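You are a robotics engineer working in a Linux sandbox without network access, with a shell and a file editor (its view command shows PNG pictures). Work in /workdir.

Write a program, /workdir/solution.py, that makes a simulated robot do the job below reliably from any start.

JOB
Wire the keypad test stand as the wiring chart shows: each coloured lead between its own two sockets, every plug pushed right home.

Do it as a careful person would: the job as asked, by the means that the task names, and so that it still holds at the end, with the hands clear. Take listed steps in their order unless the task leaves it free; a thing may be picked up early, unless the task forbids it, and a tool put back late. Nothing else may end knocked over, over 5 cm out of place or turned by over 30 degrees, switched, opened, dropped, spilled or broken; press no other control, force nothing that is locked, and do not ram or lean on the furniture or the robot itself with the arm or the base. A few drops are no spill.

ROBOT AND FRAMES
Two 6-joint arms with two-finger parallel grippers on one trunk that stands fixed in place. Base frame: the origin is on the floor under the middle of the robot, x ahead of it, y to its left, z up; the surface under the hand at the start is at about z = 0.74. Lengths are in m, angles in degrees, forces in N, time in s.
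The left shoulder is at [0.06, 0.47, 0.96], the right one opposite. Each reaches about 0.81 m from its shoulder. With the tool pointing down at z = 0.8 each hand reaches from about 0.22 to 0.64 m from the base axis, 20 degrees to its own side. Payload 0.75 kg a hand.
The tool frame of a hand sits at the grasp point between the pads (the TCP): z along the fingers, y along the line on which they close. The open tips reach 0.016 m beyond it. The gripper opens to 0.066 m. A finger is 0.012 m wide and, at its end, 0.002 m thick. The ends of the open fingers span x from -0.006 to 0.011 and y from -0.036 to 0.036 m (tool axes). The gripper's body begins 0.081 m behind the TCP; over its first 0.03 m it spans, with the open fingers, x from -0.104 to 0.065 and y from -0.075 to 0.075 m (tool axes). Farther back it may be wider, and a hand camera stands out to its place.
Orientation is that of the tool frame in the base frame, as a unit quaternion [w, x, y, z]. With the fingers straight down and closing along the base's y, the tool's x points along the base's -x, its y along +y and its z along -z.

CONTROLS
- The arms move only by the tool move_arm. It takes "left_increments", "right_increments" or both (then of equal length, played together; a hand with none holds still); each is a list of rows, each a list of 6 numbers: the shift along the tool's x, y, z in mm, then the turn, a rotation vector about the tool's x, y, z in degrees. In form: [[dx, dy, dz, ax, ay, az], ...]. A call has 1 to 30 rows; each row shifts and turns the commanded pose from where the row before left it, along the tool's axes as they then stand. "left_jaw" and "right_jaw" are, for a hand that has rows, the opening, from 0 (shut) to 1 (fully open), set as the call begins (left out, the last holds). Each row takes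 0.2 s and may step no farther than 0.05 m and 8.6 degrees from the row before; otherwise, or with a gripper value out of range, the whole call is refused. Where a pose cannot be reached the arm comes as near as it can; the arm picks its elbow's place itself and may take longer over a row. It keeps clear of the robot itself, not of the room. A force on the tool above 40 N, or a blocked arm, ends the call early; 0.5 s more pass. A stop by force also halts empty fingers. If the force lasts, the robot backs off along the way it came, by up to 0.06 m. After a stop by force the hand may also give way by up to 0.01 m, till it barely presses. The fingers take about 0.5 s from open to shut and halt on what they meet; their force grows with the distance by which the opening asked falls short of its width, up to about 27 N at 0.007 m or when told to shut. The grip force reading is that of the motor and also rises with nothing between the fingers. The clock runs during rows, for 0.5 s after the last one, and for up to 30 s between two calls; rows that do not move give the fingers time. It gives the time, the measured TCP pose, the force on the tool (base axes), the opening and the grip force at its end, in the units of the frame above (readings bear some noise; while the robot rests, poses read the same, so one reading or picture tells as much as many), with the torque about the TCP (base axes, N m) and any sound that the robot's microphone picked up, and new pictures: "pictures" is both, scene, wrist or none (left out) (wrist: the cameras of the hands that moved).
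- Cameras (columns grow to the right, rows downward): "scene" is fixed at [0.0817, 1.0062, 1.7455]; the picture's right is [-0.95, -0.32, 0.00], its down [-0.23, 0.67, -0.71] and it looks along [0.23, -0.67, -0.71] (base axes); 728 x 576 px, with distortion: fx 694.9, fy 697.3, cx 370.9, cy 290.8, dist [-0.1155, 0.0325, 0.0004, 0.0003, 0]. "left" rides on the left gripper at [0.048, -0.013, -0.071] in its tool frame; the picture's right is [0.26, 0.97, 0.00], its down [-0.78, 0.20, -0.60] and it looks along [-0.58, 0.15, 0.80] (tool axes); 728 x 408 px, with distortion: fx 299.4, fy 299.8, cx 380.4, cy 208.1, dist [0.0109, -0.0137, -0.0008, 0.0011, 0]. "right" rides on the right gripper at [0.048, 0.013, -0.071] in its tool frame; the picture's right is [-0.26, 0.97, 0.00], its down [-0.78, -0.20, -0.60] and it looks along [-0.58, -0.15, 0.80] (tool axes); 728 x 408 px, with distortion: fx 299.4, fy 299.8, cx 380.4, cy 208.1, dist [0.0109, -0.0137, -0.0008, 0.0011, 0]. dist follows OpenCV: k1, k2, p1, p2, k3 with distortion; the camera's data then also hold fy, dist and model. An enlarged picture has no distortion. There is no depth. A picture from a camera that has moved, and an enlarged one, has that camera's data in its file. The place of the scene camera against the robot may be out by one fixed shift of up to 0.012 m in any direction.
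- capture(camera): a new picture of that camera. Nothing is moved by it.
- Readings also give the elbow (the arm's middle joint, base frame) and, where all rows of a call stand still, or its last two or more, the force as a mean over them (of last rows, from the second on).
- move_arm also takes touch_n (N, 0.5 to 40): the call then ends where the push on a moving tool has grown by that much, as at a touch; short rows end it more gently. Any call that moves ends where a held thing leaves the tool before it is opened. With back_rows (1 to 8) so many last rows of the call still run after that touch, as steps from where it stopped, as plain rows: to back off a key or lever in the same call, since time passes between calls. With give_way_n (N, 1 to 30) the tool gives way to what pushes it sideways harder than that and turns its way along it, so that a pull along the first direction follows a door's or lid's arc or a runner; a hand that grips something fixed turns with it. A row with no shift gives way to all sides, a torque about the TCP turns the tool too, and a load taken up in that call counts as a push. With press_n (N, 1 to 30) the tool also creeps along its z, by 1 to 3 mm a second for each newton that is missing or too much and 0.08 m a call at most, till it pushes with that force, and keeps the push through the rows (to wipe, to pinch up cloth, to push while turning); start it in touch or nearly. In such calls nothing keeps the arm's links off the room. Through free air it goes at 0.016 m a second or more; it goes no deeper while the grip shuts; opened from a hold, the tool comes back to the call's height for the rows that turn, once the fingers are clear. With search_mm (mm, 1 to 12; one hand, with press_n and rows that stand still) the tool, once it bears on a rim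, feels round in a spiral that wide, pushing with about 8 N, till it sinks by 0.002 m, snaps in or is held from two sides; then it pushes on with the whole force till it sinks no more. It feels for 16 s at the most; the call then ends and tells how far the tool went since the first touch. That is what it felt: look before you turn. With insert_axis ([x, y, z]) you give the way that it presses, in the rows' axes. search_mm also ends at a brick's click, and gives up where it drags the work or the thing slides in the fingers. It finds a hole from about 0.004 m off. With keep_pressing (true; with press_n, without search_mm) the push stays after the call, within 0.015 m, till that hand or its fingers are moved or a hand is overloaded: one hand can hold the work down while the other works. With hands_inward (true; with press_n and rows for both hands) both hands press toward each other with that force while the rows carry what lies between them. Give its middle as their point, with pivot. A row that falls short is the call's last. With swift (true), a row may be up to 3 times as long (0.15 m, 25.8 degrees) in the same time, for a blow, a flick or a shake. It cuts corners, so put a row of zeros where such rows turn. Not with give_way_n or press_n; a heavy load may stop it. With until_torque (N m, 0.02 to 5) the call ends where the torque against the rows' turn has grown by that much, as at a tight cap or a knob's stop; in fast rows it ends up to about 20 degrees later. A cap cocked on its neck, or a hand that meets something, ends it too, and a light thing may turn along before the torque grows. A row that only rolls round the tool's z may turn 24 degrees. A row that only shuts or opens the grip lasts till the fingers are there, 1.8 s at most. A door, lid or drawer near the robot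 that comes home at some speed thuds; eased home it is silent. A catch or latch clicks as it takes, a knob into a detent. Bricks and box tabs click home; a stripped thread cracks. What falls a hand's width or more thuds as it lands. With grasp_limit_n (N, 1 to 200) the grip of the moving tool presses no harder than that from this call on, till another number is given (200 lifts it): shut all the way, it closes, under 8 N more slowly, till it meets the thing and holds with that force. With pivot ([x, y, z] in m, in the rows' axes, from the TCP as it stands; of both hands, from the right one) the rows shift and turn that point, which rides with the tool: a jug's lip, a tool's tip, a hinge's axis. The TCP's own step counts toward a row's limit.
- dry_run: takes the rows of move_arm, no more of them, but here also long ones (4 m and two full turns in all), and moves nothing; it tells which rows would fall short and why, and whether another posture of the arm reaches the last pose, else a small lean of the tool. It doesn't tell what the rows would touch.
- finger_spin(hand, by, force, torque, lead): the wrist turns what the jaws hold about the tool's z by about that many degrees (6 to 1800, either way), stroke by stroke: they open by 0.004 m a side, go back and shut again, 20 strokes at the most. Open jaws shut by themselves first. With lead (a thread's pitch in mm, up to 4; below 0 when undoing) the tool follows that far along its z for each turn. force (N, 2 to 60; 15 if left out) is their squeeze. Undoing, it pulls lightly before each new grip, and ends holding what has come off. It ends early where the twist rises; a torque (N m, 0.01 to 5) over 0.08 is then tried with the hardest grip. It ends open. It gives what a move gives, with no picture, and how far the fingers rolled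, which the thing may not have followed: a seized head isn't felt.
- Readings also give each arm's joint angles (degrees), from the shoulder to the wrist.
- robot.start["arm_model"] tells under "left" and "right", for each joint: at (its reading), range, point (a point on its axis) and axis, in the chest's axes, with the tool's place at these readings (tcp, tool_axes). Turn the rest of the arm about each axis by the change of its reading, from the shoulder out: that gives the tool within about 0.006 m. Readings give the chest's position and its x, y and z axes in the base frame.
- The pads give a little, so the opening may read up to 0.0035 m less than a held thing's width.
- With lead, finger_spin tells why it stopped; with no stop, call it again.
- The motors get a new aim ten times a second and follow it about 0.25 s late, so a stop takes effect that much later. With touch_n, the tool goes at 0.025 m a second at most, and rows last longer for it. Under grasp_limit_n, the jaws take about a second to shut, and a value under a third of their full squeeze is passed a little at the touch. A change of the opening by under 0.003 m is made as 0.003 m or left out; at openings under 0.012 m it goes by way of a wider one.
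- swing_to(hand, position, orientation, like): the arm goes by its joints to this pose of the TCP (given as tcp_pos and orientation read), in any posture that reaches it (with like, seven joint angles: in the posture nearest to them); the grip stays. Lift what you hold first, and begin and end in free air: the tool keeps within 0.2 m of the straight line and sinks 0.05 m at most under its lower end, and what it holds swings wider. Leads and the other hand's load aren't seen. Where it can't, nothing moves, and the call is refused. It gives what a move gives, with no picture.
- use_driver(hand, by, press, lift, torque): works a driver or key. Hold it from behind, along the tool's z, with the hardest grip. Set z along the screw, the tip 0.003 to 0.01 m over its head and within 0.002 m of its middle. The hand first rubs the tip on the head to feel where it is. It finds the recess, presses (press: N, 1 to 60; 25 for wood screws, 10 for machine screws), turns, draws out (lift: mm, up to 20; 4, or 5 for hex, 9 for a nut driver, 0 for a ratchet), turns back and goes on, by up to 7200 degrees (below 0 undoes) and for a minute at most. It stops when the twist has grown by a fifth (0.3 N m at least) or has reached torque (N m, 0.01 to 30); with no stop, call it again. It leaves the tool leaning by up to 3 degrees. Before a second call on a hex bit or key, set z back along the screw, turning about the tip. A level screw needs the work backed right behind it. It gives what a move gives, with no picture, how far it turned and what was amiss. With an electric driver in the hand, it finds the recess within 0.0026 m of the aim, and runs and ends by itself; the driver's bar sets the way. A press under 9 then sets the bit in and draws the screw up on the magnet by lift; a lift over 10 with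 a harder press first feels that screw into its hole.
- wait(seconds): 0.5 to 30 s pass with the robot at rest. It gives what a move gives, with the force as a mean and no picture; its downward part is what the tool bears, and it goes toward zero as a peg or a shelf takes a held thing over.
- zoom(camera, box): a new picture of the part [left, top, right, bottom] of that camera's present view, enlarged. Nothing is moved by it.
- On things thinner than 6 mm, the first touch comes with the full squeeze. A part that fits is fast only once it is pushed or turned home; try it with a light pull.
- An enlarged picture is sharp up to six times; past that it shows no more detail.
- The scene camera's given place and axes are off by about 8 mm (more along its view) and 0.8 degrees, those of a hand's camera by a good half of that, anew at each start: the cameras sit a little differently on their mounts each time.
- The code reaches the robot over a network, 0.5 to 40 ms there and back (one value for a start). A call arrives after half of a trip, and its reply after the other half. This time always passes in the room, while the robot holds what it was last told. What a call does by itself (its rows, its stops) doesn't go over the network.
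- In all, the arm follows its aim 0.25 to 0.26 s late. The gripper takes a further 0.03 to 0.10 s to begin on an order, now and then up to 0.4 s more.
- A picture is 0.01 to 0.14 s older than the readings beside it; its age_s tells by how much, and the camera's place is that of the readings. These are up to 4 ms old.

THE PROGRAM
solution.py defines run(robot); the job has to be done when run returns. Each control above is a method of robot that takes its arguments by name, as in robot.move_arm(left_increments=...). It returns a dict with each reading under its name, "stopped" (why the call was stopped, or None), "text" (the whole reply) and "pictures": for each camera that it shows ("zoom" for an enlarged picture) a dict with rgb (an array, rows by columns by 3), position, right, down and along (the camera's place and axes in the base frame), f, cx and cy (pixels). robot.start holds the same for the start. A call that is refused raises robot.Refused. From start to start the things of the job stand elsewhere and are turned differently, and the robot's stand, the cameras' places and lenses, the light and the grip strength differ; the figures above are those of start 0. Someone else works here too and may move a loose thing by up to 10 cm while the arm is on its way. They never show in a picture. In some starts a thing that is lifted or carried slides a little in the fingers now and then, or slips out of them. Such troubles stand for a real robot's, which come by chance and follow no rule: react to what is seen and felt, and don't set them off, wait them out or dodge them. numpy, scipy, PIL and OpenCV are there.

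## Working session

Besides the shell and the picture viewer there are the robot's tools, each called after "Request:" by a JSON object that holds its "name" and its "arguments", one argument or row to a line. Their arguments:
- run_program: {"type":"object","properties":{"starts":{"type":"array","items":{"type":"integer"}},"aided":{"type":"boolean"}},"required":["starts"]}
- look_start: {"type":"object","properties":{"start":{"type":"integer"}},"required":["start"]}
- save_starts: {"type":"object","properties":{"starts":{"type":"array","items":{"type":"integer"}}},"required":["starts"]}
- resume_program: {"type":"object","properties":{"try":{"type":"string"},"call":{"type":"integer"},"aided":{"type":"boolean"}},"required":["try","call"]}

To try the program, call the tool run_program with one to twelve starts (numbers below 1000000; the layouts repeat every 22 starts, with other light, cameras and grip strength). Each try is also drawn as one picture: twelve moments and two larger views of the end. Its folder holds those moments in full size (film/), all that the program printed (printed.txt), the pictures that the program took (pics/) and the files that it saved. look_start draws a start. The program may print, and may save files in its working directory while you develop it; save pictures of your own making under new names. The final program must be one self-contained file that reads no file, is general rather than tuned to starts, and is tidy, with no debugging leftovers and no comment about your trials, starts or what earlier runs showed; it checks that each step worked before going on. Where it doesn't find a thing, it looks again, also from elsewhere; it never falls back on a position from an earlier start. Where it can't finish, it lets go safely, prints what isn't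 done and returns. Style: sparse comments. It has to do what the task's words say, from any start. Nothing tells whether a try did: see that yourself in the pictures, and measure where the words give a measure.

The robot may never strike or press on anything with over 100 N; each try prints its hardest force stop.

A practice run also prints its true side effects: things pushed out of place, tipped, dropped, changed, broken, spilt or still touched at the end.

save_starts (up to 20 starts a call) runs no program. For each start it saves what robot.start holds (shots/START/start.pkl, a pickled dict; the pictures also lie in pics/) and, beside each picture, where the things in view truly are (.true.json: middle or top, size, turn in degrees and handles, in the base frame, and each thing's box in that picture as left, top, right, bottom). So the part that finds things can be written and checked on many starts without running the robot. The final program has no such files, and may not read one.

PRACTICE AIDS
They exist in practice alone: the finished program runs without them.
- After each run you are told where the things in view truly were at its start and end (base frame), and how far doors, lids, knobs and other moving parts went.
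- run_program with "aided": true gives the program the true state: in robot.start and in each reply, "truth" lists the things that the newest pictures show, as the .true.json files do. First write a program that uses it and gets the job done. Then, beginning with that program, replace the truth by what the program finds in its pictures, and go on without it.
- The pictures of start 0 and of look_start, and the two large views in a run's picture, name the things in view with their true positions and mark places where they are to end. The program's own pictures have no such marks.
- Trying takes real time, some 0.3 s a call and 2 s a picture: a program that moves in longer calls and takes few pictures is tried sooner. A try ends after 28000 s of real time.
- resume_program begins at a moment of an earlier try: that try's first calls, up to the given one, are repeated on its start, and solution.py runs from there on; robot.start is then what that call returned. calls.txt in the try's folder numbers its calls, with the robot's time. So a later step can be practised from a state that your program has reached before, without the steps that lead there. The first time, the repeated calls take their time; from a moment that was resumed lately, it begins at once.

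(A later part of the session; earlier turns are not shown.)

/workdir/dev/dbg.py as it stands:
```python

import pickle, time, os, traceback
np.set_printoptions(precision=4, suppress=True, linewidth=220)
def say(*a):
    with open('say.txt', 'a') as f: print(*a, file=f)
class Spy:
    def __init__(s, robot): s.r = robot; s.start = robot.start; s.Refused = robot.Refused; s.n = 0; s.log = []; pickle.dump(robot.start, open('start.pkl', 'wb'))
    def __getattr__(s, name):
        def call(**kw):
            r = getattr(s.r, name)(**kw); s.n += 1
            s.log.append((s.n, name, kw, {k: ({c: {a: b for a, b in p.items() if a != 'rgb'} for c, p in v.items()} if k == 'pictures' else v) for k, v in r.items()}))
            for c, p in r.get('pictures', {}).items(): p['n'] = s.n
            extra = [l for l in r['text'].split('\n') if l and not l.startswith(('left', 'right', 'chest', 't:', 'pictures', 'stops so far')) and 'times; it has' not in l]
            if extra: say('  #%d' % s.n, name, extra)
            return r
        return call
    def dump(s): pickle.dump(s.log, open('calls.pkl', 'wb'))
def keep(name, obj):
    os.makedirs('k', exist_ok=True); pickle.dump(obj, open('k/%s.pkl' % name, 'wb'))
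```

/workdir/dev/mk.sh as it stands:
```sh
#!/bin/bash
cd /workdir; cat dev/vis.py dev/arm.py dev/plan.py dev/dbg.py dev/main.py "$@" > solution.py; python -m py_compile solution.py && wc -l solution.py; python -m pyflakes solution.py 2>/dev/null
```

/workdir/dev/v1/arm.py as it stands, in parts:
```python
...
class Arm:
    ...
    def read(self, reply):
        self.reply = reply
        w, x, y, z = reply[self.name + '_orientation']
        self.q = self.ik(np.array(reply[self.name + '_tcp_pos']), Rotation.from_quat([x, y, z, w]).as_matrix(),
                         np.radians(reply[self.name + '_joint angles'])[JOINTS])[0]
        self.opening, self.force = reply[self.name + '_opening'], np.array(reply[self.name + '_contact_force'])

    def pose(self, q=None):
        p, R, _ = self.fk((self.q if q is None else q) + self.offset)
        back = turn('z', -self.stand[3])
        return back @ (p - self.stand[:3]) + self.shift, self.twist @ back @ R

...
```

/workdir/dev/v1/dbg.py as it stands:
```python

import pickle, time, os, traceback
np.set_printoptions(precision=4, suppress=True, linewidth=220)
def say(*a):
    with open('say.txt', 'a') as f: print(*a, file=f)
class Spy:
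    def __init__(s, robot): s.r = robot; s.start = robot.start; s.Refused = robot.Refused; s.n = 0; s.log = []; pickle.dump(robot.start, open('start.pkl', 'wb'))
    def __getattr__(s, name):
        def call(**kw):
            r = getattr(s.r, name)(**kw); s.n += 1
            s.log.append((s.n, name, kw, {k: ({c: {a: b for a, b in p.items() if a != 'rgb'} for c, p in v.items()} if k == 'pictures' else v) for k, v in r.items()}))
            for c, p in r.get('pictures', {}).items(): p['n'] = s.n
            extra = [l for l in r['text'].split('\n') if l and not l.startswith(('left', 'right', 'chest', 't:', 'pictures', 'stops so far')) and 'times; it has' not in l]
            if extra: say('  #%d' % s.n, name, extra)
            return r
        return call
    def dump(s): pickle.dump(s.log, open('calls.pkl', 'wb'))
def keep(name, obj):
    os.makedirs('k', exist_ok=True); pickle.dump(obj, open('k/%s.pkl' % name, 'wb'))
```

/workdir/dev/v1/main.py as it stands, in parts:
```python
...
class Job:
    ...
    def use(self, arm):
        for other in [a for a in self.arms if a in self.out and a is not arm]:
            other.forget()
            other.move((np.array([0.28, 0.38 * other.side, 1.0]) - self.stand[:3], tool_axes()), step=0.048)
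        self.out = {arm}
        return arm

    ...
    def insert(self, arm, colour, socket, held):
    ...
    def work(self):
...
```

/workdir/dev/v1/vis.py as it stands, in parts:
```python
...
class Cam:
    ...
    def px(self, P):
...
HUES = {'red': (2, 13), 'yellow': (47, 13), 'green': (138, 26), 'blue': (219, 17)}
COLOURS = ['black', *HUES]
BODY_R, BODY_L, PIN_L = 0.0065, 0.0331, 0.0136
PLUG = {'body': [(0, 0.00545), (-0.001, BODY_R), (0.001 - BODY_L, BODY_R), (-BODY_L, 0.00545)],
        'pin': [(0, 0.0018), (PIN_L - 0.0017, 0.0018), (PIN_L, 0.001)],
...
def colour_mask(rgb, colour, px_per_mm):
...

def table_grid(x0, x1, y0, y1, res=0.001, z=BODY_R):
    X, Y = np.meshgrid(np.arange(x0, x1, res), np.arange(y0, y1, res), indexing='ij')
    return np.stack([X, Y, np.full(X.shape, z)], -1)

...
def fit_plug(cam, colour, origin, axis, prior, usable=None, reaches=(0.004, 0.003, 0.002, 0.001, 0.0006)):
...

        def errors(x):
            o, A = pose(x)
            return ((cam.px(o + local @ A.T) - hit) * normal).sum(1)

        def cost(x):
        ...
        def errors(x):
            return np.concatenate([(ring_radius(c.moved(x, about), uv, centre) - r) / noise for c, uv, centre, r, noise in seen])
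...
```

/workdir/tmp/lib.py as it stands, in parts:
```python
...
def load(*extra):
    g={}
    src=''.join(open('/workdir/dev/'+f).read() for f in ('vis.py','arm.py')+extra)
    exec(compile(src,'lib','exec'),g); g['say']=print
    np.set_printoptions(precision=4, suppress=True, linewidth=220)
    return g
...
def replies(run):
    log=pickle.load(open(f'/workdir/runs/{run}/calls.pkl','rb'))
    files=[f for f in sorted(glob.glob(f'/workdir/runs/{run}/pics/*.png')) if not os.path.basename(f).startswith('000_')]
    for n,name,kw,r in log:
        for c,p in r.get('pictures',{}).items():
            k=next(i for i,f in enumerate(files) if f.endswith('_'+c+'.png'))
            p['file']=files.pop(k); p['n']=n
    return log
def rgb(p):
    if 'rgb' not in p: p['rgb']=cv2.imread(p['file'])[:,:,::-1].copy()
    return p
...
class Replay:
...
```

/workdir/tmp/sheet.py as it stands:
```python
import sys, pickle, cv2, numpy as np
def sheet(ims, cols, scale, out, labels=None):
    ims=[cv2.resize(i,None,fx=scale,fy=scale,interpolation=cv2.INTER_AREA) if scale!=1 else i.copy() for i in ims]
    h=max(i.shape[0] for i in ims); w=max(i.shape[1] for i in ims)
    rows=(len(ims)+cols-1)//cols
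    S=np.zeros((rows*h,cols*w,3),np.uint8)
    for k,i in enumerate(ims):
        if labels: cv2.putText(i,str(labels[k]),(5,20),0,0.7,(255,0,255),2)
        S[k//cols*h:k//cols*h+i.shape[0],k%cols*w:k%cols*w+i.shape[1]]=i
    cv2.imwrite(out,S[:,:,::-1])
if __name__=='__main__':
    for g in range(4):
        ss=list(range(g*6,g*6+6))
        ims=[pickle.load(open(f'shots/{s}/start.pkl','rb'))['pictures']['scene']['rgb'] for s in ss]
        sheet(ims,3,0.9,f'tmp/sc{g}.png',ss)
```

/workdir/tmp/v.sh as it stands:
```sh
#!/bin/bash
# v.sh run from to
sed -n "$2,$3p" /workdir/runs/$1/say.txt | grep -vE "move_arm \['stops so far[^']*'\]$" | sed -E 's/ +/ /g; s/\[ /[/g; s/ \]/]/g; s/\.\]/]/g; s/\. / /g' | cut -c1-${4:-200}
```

```bash
cd /workdir; cat > tmp/rp.py <<'E'
# replay a run with the code version that made it; collects hooks
import sys; sys.path.insert(0,'/workdir/tmp')
from lib import *
def loadv(ver):
    g={}
    d='/workdir/dev/'+(ver+'/' if ver else '')
    src=''.join(open(d+f).read() for f in ('vis.py','arm.py','plan.py','dbg.py','main.py'))
    exec(compile(src,'lib','exec'),g); g['say']=lambda *a:None
    return g
def collect(run,ver):
    g=loadv(ver); r=Replay(run); r.dump=lambda:None; out=[]
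    def wrap(name):
        f=g[name]
        def w(cam,*a,**k):
            res=f(cam,*a,**k)
            pic={x:v for x,v in cam.pic.items() if x!='rgb'}
            out.append(dict(fn=name,n=r.n,pic=pic,R=cam.R,p=cam.p,args=[x for x in a if not callable(x) and getattr(x,'size',0)<100 and not isinstance(x,list)],res=res if name!='fit_rings' else (res[0] and (res[0].R,res[0].p),res[1]),
              arms=[(x.name,x.q.copy(),x.opening,x.mount_R,x.mount_p,x.pose()) for x in job.out],stand=job.stand.copy(),plugged=set(job.plugged),
              grid=(a[1][0,0],a[1][-1,-1]) if name=='find_plugs' else None))
            return res
        g[name]=w
    for n in ('fit_plug','find_plugs','fit_rings'): wrap(n)
    job=g['Job'](r)
    try: job.work()
    except Done: pass
    pickle.dump(out,open(f'/workdir/runs/{run}/hooks.pkl','wb')); print(run,len(out),r.n)
if __name__=='__main__':
    for run in sys.argv[2:]: collect(run,sys.argv[1])
E
(time python tmp/rp.py v1 013_start0 013_start7) 2>&1 | grep -v "^$" & python tmp/rp.py v1 013_start14 013_start15; wait
```

```text
013_start0 126 222
013_start7 102 177
real	0m34.170s
user	0m31.668s
sys	0m2.002s
013_start14 80 141
013_start15 142 301
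```

```bash
cd /workdir; cat > tmp/f1.py <<'E'
import sys; sys.path.insert(0,'/workdir/tmp')
from lib import *
g=load()
ims=[]
for run in ('013_start0','013_start7','013_start14','013_start15'):
    for h in pickle.load(open(f'/workdir/runs/{run}/hooks.pkl','rb')):
        if h['fn']=='fit_plug' and h['args'][1][2]<0.008 and abs(h['args'][1][2]-0.0065)<1e-6:
            r=h['res']; 
            print(run[4:],h['n'],h['args'][0],'z %.1f'%((r['origin']-r['axis']*0.018)[2]*1000),'pitch %.1f'%np.degrees(r['axis'][2]),r['good'].sum(),len(r['good']))
            if h['args'][0]=='black':
                im=rgb(h['pic'])['rgb'].copy()
                for u,ok in zip(r['hit'],r['good']): cv2.circle(im,tuple(int(v) for v in u),2,(0,255,0) if ok else (255,0,0),-1)
                cv2.putText(im,f'{run[4:]} {h["n"]}',(5,25),0,0.9,(255,255,0),2)
                ims.append(im)
ims=[cv2.resize(i,(485,272),interpolation=cv2.INTER_AREA) for i in ims]
while len(ims)%3: ims.append(ims[0]*0)
cv2.imwrite('/workdir/tmp/o.png',np.vstack([np.hstack(ims[i:i+3]) for i in range(0,len(ims),3)])[:,:,::-1])
E
python tmp/f1.py | paste - - - 
```

```text
start0 27 red z 6.9 pitch -1.2 170 171	start0 46 red z 7.2 pitch -1.3 168 172	start0 65 black z 3.7 pitch 4.4 141 149
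start0 88 black z 2.5 pitch 0.5 36 67	start0 98 black z 4.8 pitch 4.3 108 115	start0 135 green z 6.3 pitch -1.3 132 148
start0 185 yellow z 4.4 pitch -1.0 171 172	start0 205 yellow z 4.4 pitch -0.9 174 174	start7 27 red z 3.6 pitch -0.8 191 191
start7 48 red z 3.2 pitch -0.5 190 190	start7 67 green z 3.5 pitch 1.0 167 191	start7 87 green z 5.4 pitch -1.2 169 185
start7 124 black z 1.0 pitch 4.3 175 179	start7 148 black z 1.2 pitch 3.2 103 110	start14 27 red z 4.0 pitch 0.0 182 184
start14 45 red z 4.0 pitch 0.1 183 183	start14 64 green z 4.1 pitch 0.8 175 183	start14 82 green z 4.2 pitch -0.8 172 183
start14 117 black z 0.9 pitch 6.3 191 191	start14 126 black z 0.8 pitch 6.0 183 183	start14 135 black z 0.9 pitch 5.5 181 183
start15 35 red z 5.1 pitch -1.5 159 174	start15 53 red z 4.5 pitch -0.7 173 176	start15 84 black z -1.3 pitch 7.9 173 180
start15 109 black z 8.3 pitch -3.9 32 62	start15 120 black z 15.9 pitch -6.0 48 95	start15 159 black z 1.9 pitch -8.1 134 155
start15 189 green z 5.1 pitch 0.2 145 179	start15 224 green z 6.0 pitch -1.4 157 173	start15 257 yellow z 6.2 pitch 0.4 176 176
start15 276 yellow z 6.2 pitch -0.5 167 168		
```

View /workdir/tmp/o.png

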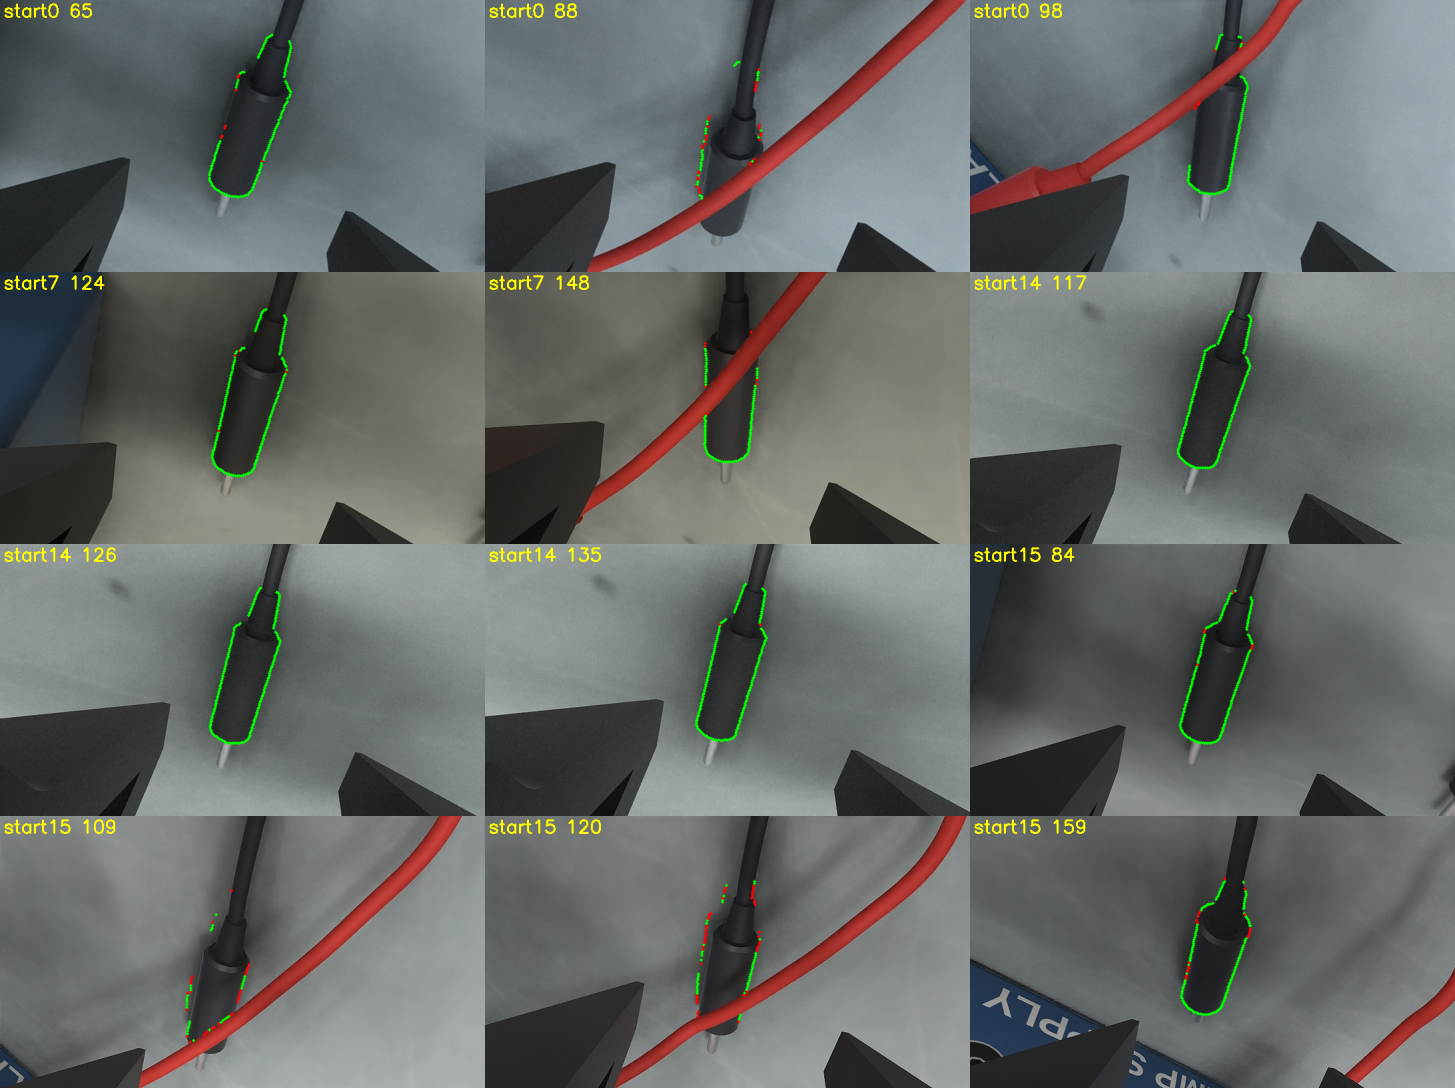

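```bash
cd /workdir; cat > tmp/pk.py <<'E'
import re,sys
num=lambda s:[float(v) for v in re.findall(r'-?\d+\.?\d*',s)]
for run in sys.argv[1:]:
    L=open(f'/workdir/runs/{run}/say.txt').read().split('\n')
    for i,l in enumerate(L):
        if l.startswith('====='): cur=l.split()[1]
        if l.startswith('   pick'):
            n=num(l); out=[]
            for m in L[i+1:i+9]:
                if 'creep' in m: out.append('dz %.1f Fz %.0f'%(num(m.split('mm')[1])[2],num(m.split(' F ')[1])[2]))
                if 'closed' in m: out.append('closed %.1f dz %.1f'%(num(m)[0]*1000,num(m)[4])); break
                if 'TROUBLE' in m: break
            print(run[4:],cur,'z %.1f'%((n[2]-n[5]*0.018)*1000),' | '.join(out))
E
python tmp/pk.py 013_start0 013_start7 013_start14 013_start15
```

```text
start0 red z 6.9 dz -0.1 Fz 2 | dz 1.2 Fz 5 | closed 11.7 dz 0.1
start0 red z 7.2 dz 1.5 Fz 0 | dz 0.3 Fz 6 | closed 10.9 dz -0.8
start0 black z 3.7 dz 1.1 Fz 1 | dz 4.4 Fz 13 | dz 5.2 Fz 20 | closed 11.7 dz 3.2
start0 black z 6.5 dz 1.6 Fz 1 | dz 4.1 Fz 13 | dz 3.7 Fz 23 | closed 4.3 dz 1.9
start0 black z 4.9 dz 1.8 Fz 4 | dz 11.0 Fz 22 | dz 9.0 Fz 34 | closed 11.3 dz 1.4
start0 green z 6.3 dz 1.9 Fz 2 | dz 0.3 Fz 3 | closed 11.7 dz -0.8
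start0 yellow z 4.4 dz 0.1 Fz -0 | dz -0.2 Fz 1 | closed 11.3 dz -1.3
start0 yellow z 4.4 dz -0.5 Fz 1 | dz 0.2 Fz 2 | closed 10.9 dz -0.7
start7 red z 3.7 dz 0.5 Fz 0 | dz 0.2 Fz 1 | closed 11.4 dz -1.0
start7 red z 3.3 dz -0.2 Fz 1 | dz 0.8 Fz 1 | closed 11.0 dz -0.0
start7 green z 3.5 dz 0.2 Fz 1 | dz 1.6 Fz 4 | closed 11.4 dz 0.6
start7 green z 5.4 dz 0.3 Fz 0 | dz 0.5 Fz 3 | closed 11.0 dz -0.5
start7 black z 1.0 dz 0.3 Fz 0 | dz 3.1 Fz 11 | dz 3.9 Fz 22 | closed 11.4 dz 2.1
start7 black z 1.2 dz 1.5 Fz 1 | dz 4.8 Fz 8 | dz 4.2 Fz 15 | closed 11.0 dz 3.4
start14 red z 4.0 dz 0.0 Fz 1 | dz 0.8 Fz 3 | closed 11.6 dz -0.2
start14 red z 4.0 dz -0.3 Fz -0 | dz 1.7 Fz 2 | closed 11.0 dz 1.0
start14 green z 4.1 dz 1.2 Fz 1 | dz 1.2 Fz 3 | closed 11.6 dz 0.3
start14 green z 4.3 dz -0.5 Fz 1 | dz 0.5 Fz 4 | closed 11.0 dz -0.1
start14 black z 0.8 dz 1.0 Fz 1 | dz 4.5 Fz 23
start14 black z 0.8 dz 2.2 Fz 2 | dz 4.4 Fz 29
start14 black z 0.9 dz 0.1 Fz 2 | dz 4.7 Fz 20
start15 red z 5.2 dz -0.2 Fz 1 | dz 0.2 Fz 5 | closed 11.5 dz -0.7
start15 red z 4.5 dz -0.9 Fz 0 | dz 0.7 Fz 1 | closed 10.9 dz -0.1
start15 black z -1.3 dz -0.8 Fz 1 | dz 5.5 Fz 10 | dz 6.0 Fz 20 | closed 11.6 dz 4.3
start15 black z 6.5 dz 1.3 Fz 1 | dz 9.7 Fz 15 | dz 10.3 Fz 25 | closed 0.0 dz 4.7
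start15 black z 6.5 dz 1.0 Fz 0 | dz 1.5 Fz 3 | closed 12.0 dz 0.2
start15 black z 1.9 dz 0.3 Fz 1 | dz 2.6 Fz 8 | dz 3.3 Fz 16 | closed 10.9 dz 1.7
start15 green z 5.0 dz 0.4 Fz 1 | dz 0.8 Fz 2 | closed 11.5 dz -0.1
start15 green z 5.9 dz -1.6 Fz 1 | dz 0.8 Fz 1 | closed 10.9 dz -0.1
start15 yellow z 6.2 dz -1.5 Fz 1 | dz 1.4 Fz 2 | closed 11.5 dz 0.3
start15 yellow z 6.2 dz 1.4 Fz 2 | dz 1.0 Fz 5 | closed 10.9 dz -0.2
```

```bash
cd /workdir; tmp/v.sh 013_start0 300 388 150 | grep -E "creep|tip" | sed -E 's/left t [0-9.]+ //; s/open.*//' | awk 'NR>4 && NR<=24'; echo; tmp/v.sh 013_start15 215 293 170 | grep -E "held|shift|tip|closed|pick" | head -30
```

```text
creep 3 way [-0.71 0.95 -1.64 0.09 0.56 -1.07] err [0.15 0.07 -0.01 0.31 -0.04 -0.23] mm [-1.6 -1.5 -0.7] F [-4.8 2.6 0.5] 
 tip [-3.6 -1.7 -0.9] [-0.2 -0.2] F [-4.8 2.6 0.5] [([0.473, 0.126, 0.776], -90.0, 89)]
creep 2 way [-0.59 0.6 -1.3 -0.1 0.58 -0.45] err [0.4 0.09 -0.32 0.1 0.72 0.04] mm [-2.9 -2.2 0.4] F [-5.5 2 0.2] 
 tip [0.5 -2.3 0.1] [-0.2 -0.3] F [-5.5 2 0.2] [([0.477, 0.125, 0.777], -90.0, 89)]
creep 4 way [-1.42 -0.06 -0.59 1.19 0.41 -1.94] err [0.11 -0.23 0.22 0.17 0.2 0.19] mm [-1.9 0 0.9] F [-1.1 0.7 -1.9] 
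 tip [-21.7 5.2 0.4] [0 0.8] F [-1.1 0.7 -1.9] [([0.453, 0.132, 0.778], -90.0, 89)]
creep 3 way [-0.87 2.31 -4.72 1.53 2.73 -2.32] err [0.03 -0.47 0.16 -0.34 -0.1 0.38] mm [1 -0.2 3.7] F [-3 3.2 0.3] 
 tip [-8.7 -0.3 4.2] [0.4 -0.4] F [-3 3.2 0.3] [([0.467, 0.127, 0.781], -90.0, 88)]
creep 3 way [-0.43 1.14 -1.16 -0.45 -0.18 -0.56] err [0.05 -0 0.05 0.55 -0.09 -0.68] mm [-1.4 -1.3 -0.4] F [-2.6 3.2 0.7] 
 tip [-3.5 -1.6 -0.6] [-0.4 -0.3] F [-2.6 3.2 0.7] [([0.473, 0.126, 0.776], -90.0, 88)]
creep 2 way [-0.49 0.67 -1.36 -0.35 0.64 0.01] err [0.43 -0.06 0.22 -0.51 0.1 0.8] mm [-2.6 -1.2 -0.3] F [-5.1 2.2 0] 
 tip [0.9 -1.1 -0.2] [0.1 0.1] F [-5.1 2.2 0] [([0.477, 0.126, 0.777], -90.0, 89)]
creep 3 way [-0.6 1.39 -3.28 1.24 1.88 -1.43] err [0.07 -0.68 0.4 -0.44 -0.03 0.54] mm [0.1 0.4 4.4] F [-2.8 2.5 0.7] 
 tip [-20.4 -5.1 5.5] [-0.1 1] F [-2.8 2.5 0.7] [([0.456, 0.122, 0.781], -90.0, 89)]
creep 3 way [-1.58 1.65 -2.3 1.28 1.09 -2.42] err [0.12 0.03 0.08 -0.15 -0.08 0.31] mm [-0.7 -0.4 -0.5] F [-3.2 2.5 -0.1] 
 tip [-10 -0.3 -1.2] [0.5 -0.7] F [-3.2 2.5 -0.1] [([0.466, 0.127, 0.776], -89.0, 88)]
creep 2 way [-0.52 0.55 -1.12 -0.49 0.02 -0.8] err [0.09 0.1 -0.22 0.63 0.38 -0.67] mm [-1.9 -1.3 -0.3] F [-3.7 2.4 1.3] 
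 tip [-4 -1.6 -0.7] [-0.3 -0.5] F [-3.7 2.4 1.3] [([0.472, 0.126, 0.776], -90.0, 88)]
creep 3 way [-0.53 0.57 -1.09 -0.42 0.16 -0] err [0.42 -0.06 0.18 0.04 -0.07 0.07] mm [-3.2 -2.5 -0.3] F [-5.7 3 0.9] 
 tip [0.3 -2.8 -0.4] [-0.3 -0.1] F [-5.7 3 0.9] [([0.477, 0.125, 0.776], -90.0, 89)]

 shift [0 0.4 -0.8] 0.61998475
 shift [0 0.4 -1.6] 0.5864421
 held [-16.722 -0 15.9801] [-0.966 -0 0.2586] -> (array([-15.2246, -2.0144, 20.8545]), array([-0.928 , -0.0077, 0.3724]), np.int64(19), 34)
 tip [-20.4 -0.5 4.2] [0.3 0.5] F [-3.2 0.6 1.2] [([0.519, 0.324, 0.771], -82.0, 69)]
 shift [0 0.6 0.2] 0.6153687
 held [-16.722 -0 15.9801] [-0.966 -0 0.2586] -> (array([-16.039 , -1.9254, 21.6479]), array([-0.9341, -0.0146, 0.3567]), np.int64(21), 27)
 tip [-11 -0.1 -0.5] [0.5 -0.1] F [-6.2 1 1.6] [([0.528, 0.325, 0.766], -82.0, 68)]
 tip [-10.4 -2.5 -6.6] [-0.2 -1.6] F [-14.1 2 4] []
 tip [8.7 -2.3 6.3] [-0.3 1.2] F [-7.8 -0.2 4.6] []
 tip [25.3 6.8 12.7] [0.6 2.7] F [-9.8 -2.1 4.7] [([0.549, 0.331, 0.768], -67.0, 4)]
 shift [0 -0.4 0.4] 0.54246765
 shift [0 0 0] 0.7194647
 held [-16.722 -0 15.9801] [-0.966 -0 0.2586] -> (array([-21.5626, -0.4779, 15.0402]), array([-0.9949, 0.0196, -0.0991]), np.int64(13), 25)
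 tip [-20.5 -4.8 2.9] [0.3 -0] F [-2.4 1.2 0.5] []
 shift [0 -0.2 -0.2] 0.59241724
 tip [-8.1 0.9 -0.6] [0.1 -0.2] F [-2.6 0.1 -0.3] []
 tip [-2.8 -1 -0.5] [0.2 0.1] F [-3.2 0.3 0.2] []
 tip [-0 -1 -1.6] [-0.4 -0.7] F [-7 -0.2 2.2] []
 shift [0 0 0] 0.57339424
 pick [-0.03 0.198 -0.0006] [0.923 0.358 -0.141] (np.int64(134), 155) blocked 0.05 0.018 0.028
 closed 0.0109 32.9 [2.2932 -2.6904 1.7352]
 shift [0 -1.2 -0.8] 0.5514965
 shift [0 -1.6 0.4] 0.4724841
 shift [0 -1.2 0.4] 0.4724793
 shift [0 -1.2 -0.4] 0.47318044
 shift [0 -1.6 0.4] 0.48779866
```

```bash
cd /workdir; cat > tmp/z.py <<'E'
import sys; sys.path.insert(0,'/workdir/tmp')
from lib import *
# z.py cols width run:n run:n ...
cols,w=int(sys.argv[1]),int(sys.argv[2]); ims=[]; logs={}
for a in sys.argv[3:]:
    run,ns=a.split(':')
    run=glob.glob(f'/workdir/runs/{run}')[0].split('/')[-1]
    log=logs.setdefault(run,None) or replies(run); logs[run]=log
    for n in ns.split(','):
        n=int(n)
        while not log[n-1][3].get('pictures'): n+=1
        p=list(log[n-1][3]['pictures'].values())[0]
        im=cv2.resize(rgb(p)['rgb'],(w,w*408//728),interpolation=cv2.INTER_AREA)
        cv2.putText(im,f'{run[4:]} {n}',(4,16),0,0.55,(255,255,0),1); ims.append(im)
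while len(ims)%cols: ims.append(ims[0]*0)
cv2.imwrite('/workdir/tmp/o.png',np.vstack([np.hstack(ims[i:i+cols]) for i in range(0,len(ims),cols)])[:,:,::-1])
E
python tmp/z.py 3 480 013_start15:126,129,166,165 013_start0:140,143
```

```text
(no output)
```

View /workdir/tmp/o.png

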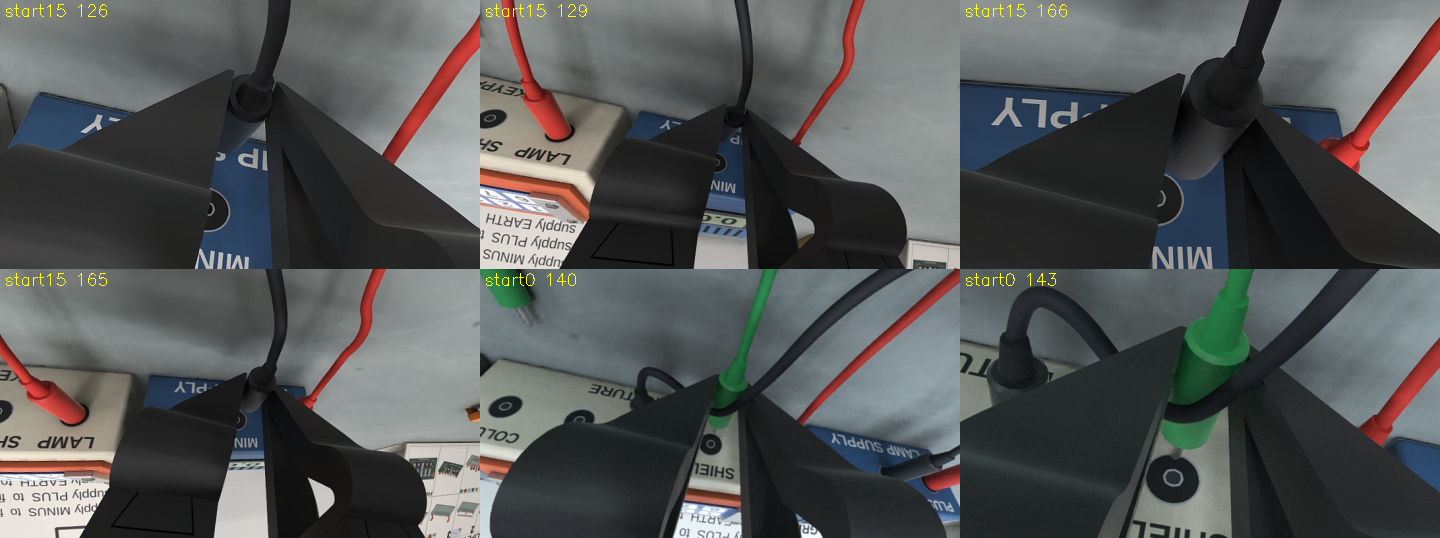

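```bash
cd /workdir; cat > tmp/f2.py <<'E'
import sys; sys.path.insert(0,'/workdir/tmp')
from lib import *
g=load(); globals().update({k:v for k,v in g.items() if not k.startswith('__') and k not in('rgb',)})
# radial profile across the plug body for black and red
import matplotlib; matplotlib.use('Agg'); import matplotlib.pyplot as plt
fig,ax=plt.subplots(2,2,figsize=(11,6))
for run,n,col in (('013_start14',117,0),('013_start14',27,1)):
    h=[h for h in pickle.load(open(f'/workdir/runs/{run}/hooks.pkl','rb')) if h['fn']=='fit_plug' and h['n']==n][0]
    cam=Cam(rgb(h['pic']),h['R'],h['p']); r=h['res']
    im=cam.rgb
    uv=cam.px(r['origin']-r['axis']*0.017).astype(int)
    ax[0,col].imshow(np.clip(im[max(0,uv[1]-170):uv[1]+170,uv[0]-110:uv[0]+110]/255.*1.6,0,1).transpose(1,0,2))
    ax[1,col].plot(im[uv[1]-3:uv[1]+3,uv[0]-70:uv[0]+70].mean(0)); print(r['scale'])
plt.tight_layout(); plt.savefig('/workdir/tmp/o.png',dpi=90)
E
python tmp/f2.py
```

```text
Traceback (most recent call last):
  File "/workdir/tmp/f2.py", line 5, in <module>
    import matplotlib; matplotlib.use('Agg'); import matplotlib.pyplot as plt
    ^^^^^^^^^^^^^^^^^
ModuleNotFoundError: No module named 'matplotlib'
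```

```bash
cd /workdir; cat > tmp/f2.py <<'E'
import sys; sys.path.insert(0,'/workdir/tmp')
from lib import *
g=load(); Cam=g['Cam']; sample=g['sample']
ims=[]
for run,n in (('013_start14',117),('013_start14',27),('013_start15',84)):
    h=[h for h in pickle.load(open(f'/workdir/runs/{run}/hooks.pkl','rb')) if h['fn']=='fit_plug' and h['n']==n][0]
    cam=Cam(rgb(h['pic']),h['R'],h['p']); r=h['res']
    im=cam.rgb
    uv=cam.px(r['origin']-r['axis']*0.017).astype(int)
    c=cv2.resize(np.clip(im[max(0,uv[1]-150):uv[1]+150,uv[0]-80:uv[0]+80]*1.7,0,255).astype(np.uint8),None,fx=2,fy=2,interpolation=cv2.INTER_CUBIC)
    for u in r['hit'][::2]: cv2.circle(c,tuple(int(v) for v in (u-[uv[0]-80,max(0,uv[1]-150)])*2+0.5),1,(0,255,0),-1)
    ims.append(cv2.copyMakeBorder(c,0,600-len(c),0,0,0))
    print(r['scale'], im[uv[1],uv[0]-42:uv[0]+42:2].max(1))
cv2.imwrite('/workdir/tmp/o.png',np.hstack(ims)[:,:,::-1])
E
python tmp/f2.py
```

```text
4644.838694270353 [73 71 64 63 75 44 42 37 37 41 40 38 42 38 43 45 47 45 44 43 46 47 46 46 45 45 48 49 45 45 45 47 46 43 41 41 36 40 50 74 66 66]
4895.8578312167165 [ 57  57  53  52 110 111 118 117 122 122 130 129 135 133 133 132 138 137 137 139 140 142 141 145 142 143 143 136 138 141 140 141 139 140 138 140 140 136 131 129 103  79]
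4786.462955054347 [54 51 45 42 43 29 26 29 30 31 35 38 36 38 39 40 40 42 43 43 44 43 44 42 42 42 41 41 40 39 38 36 36 36 36 35 36 37 39 44 56 58]
```

View /workdir/tmp/o.png

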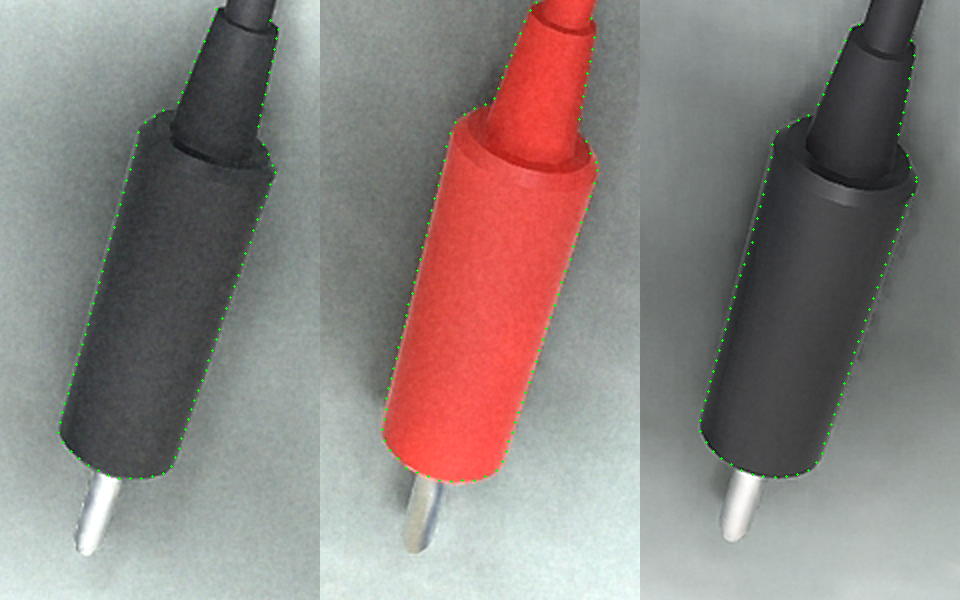

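```bash
cd /workdir; python - <<'E'
s=open('dev/vis.py').read()
s=s.replace('''        def errors(x):
            o, A = pose(x)
            return ((cam.px(o + local @ A.T) - hit) * normal).sum(1)
''','''        def errors(x):
            o, A = pose(x)
            return ((cam.px(o + local @ A.T) - hit) * normal).sum(1) - SHEEN[colour] * scale
''')
s=s.replace("COLOURS = ['black', *HUES]\n","COLOURS = ['black', *HUES]\nSHEEN = {'black': 0.00018, **dict.fromkeys(HUES, 0)}\n")
s=s.replace('''def table_grid(''','''def foreign(rgb, colour, px_per_mm):
    masks = [colour_mask(rgb, c, px_per_mm) > 0.5 for c in HUES if c != colour]
    if colour != 'black':
        masks.append((colour_mask(rgb, 'black', px_per_mm / 3) > 0.9) & (np.ptp(cv2.blur(rgb, (3, 3)), axis=2) < 16))
    return cv2.morphologyEx(np.any(masks, 0).astype(np.uint8), cv2.MORPH_OPEN, disc(2.4 * px_per_mm))

def disc(width):
    return cv2.getStructuringElement(cv2.MORPH_ELLIPSE, (int(width) | 1,) * 2)

def table_grid(''')
open('dev/vis.py','w').write(s)
E
cat > tmp/f3.py <<'E'
import sys; sys.path.insert(0,'/workdir/tmp')
from lib import *
g=load(); Cam=g['Cam']
true={('0',65):7.1,('7',124):3.5,('7',148):5,('14',117):3.8,('14',126):3.8,('15',84):3.2}
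for run in ('013_start0','013_start7','013_start14','013_start15'):
    for h in pickle.load(open(f'/workdir/runs/{run}/hooks.pkl','rb')):
        if h['fn']=='fit_plug' and abs(h['args'][1][2]-0.0065)<1e-6 and h['res']['good'].sum()>100:
            col,o,a=h['args'][:3]; cam=Cam(rgb(h['pic']),h['R'],h['p']); r=h['res']
            if col!='black' and h['n']>70: continue
            out=[]
            for sheen,ps in ((0,0.004),(0.0001,0.004),(0.00018,0.004),(0.00018,0.012),(0.00018,0.05)):
                g['SHEEN']['black']=sheen
                if col!='black' and sheen==0.0001: continue
                f=g['fit_plug'](cam,col,o,a,g['plug_prior'](o,a,[0.004,0.004,0.003],[0.1,ps]))
                out.append('z %.1f p %.1f e %.2f'%((f['origin']-f['axis']*0.018)[2]*1000,np.degrees(f['axis'][2]),np.median(abs(f['err']))))
            print(run[4:],h['n'],col,true.get((run[9:],h['n']),''),' | '.join(out))
E
python tmp/f3.py
```

```text
start0 27 red  z 6.5 p -0.4 e 0.27 | z 6.5 p -0.4 e 0.27 | z 6.8 p -1.0 e 0.24 | z 6.9 p -1.2 e 0.20
start0 46 red  z 6.8 p -0.5 e 0.20 | z 6.8 p -0.5 e 0.20 | z 7.0 p -1.1 e 0.16 | z 7.2 p -1.3 e 0.15
start0 65 black 7.1 z 6.2 p 0.5 e 0.35 | z 7.0 p 0.4 e 0.36 | z 7.7 p 0.2 e 0.35 | z 7.2 p 1.1 e 0.39 | z 6.5 p 2.0 e 0.39
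start0 98 black  z 5.9 p 0.2 e 0.35 | z 7.0 p 0.2 e 0.32 | z 7.8 p 0.1 e 0.24 | z 7.5 p 0.6 e 0.23 | z 7.4 p 1.6 e 0.20
start7 27 red  z 3.4 p -0.3 e 0.30 | z 3.4 p -0.3 e 0.30 | z 3.6 p -0.7 e 0.25 | z 3.6 p -0.8 e 0.21
start7 48 red  z 3.1 p -0.2 e 0.10 | z 3.1 p -0.2 e 0.10 | z 3.2 p -0.5 e 0.09 | z 3.2 p -0.5 e 0.10
start7 67 green  z 4.0 p 0.1 e 0.31 | z 4.0 p 0.1 e 0.31 | z 3.8 p 0.6 e 0.29 | z 3.5 p 1.0 e 0.31
start7 124 black 3.5 z 1.9 p 0.7 e 0.35 | z 3.4 p 0.8 e 0.38 | z 4.2 p 0.7 e 0.31 | z 3.8 p 1.7 e 0.25 | z 3.6 p 1.9 e 0.20
start7 148 black 5 z 1.6 p 0.2 e 0.28 | z 3.1 p 0.1 e 0.29 | z 4.1 p 0.1 e 0.28 | z 3.9 p 0.9 e 0.26 | z 3.8 p 3.0 e 0.21
start14 27 red  z 4.0 p 0.0 e 0.15 | z 4.0 p 0.0 e 0.15 | z 4.0 p 0.0 e 0.15 | z 4.0 p 0.0 e 0.15
start14 45 red  z 4.0 p 0.1 e 0.15 | z 4.0 p 0.1 e 0.15 | z 4.0 p 0.1 e 0.16 | z 4.0 p 0.1 e 0.16
start14 64 green  z 4.4 p 0.1 e 0.26 | z 4.4 p 0.1 e 0.26 | z 4.1 p 0.6 e 0.28 | z 4.1 p 0.8 e 0.30
start14 117 black 3.8 z 1.7 p 0.4 e 0.34 | z 3.7 p 0.5 e 0.39 | z 4.7 p 0.4 e 0.31 | z 4.2 p 1.6 e 0.25 | z 3.8 p 3.0 e 0.23
start14 126 black 3.8 z 1.6 p 0.5 e 0.30 | z 3.6 p 0.5 e 0.31 | z 4.6 p 0.4 e 0.30 | z 4.1 p 1.6 e 0.26 | z 3.8 p 2.5 e 0.20
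start14 135 black  z 1.9 p 0.5 e 0.34 | z 3.6 p 0.5 e 0.28 | z 4.6 p 0.4 e 0.25 | z 4.2 p 1.4 e 0.20 | z 3.9 p 2.2 e 0.21
start15 35 red  z 4.5 p -0.5 e 0.26 | z 4.5 p -0.5 e 0.26 | z 5.0 p -1.3 e 0.19 | z 5.1 p -1.5 e 0.12
start15 53 red  z 4.2 p -0.2 e 0.19 | z 4.2 p -0.2 e 0.19 | z 4.4 p -0.5 e 0.18 | z 4.5 p -0.7 e 0.15
start15 84 black 3.2 z 2.8 p 0.6 e 0.68 | z 3.8 p 0.6 e 0.48 | z 4.6 p 0.5 e 0.53 | z 2.8 p 3.0 e 0.46 | z 1.8 p 5.1 e 0.33
start15 159 black  z -0.2 p -0.2 e 0.48 | z 1.6 p -0.1 e 0.52 | z 3.2 p -0.2 e 0.50 | z 3.3 p -1.7 e 0.41 | z 4.9 p -9.3 e 0.31
```

```bash
cd /workdir; python tmp/z.py 3 480 013_start0:24,23,95,96,85,133
```

```text
(no output)
```

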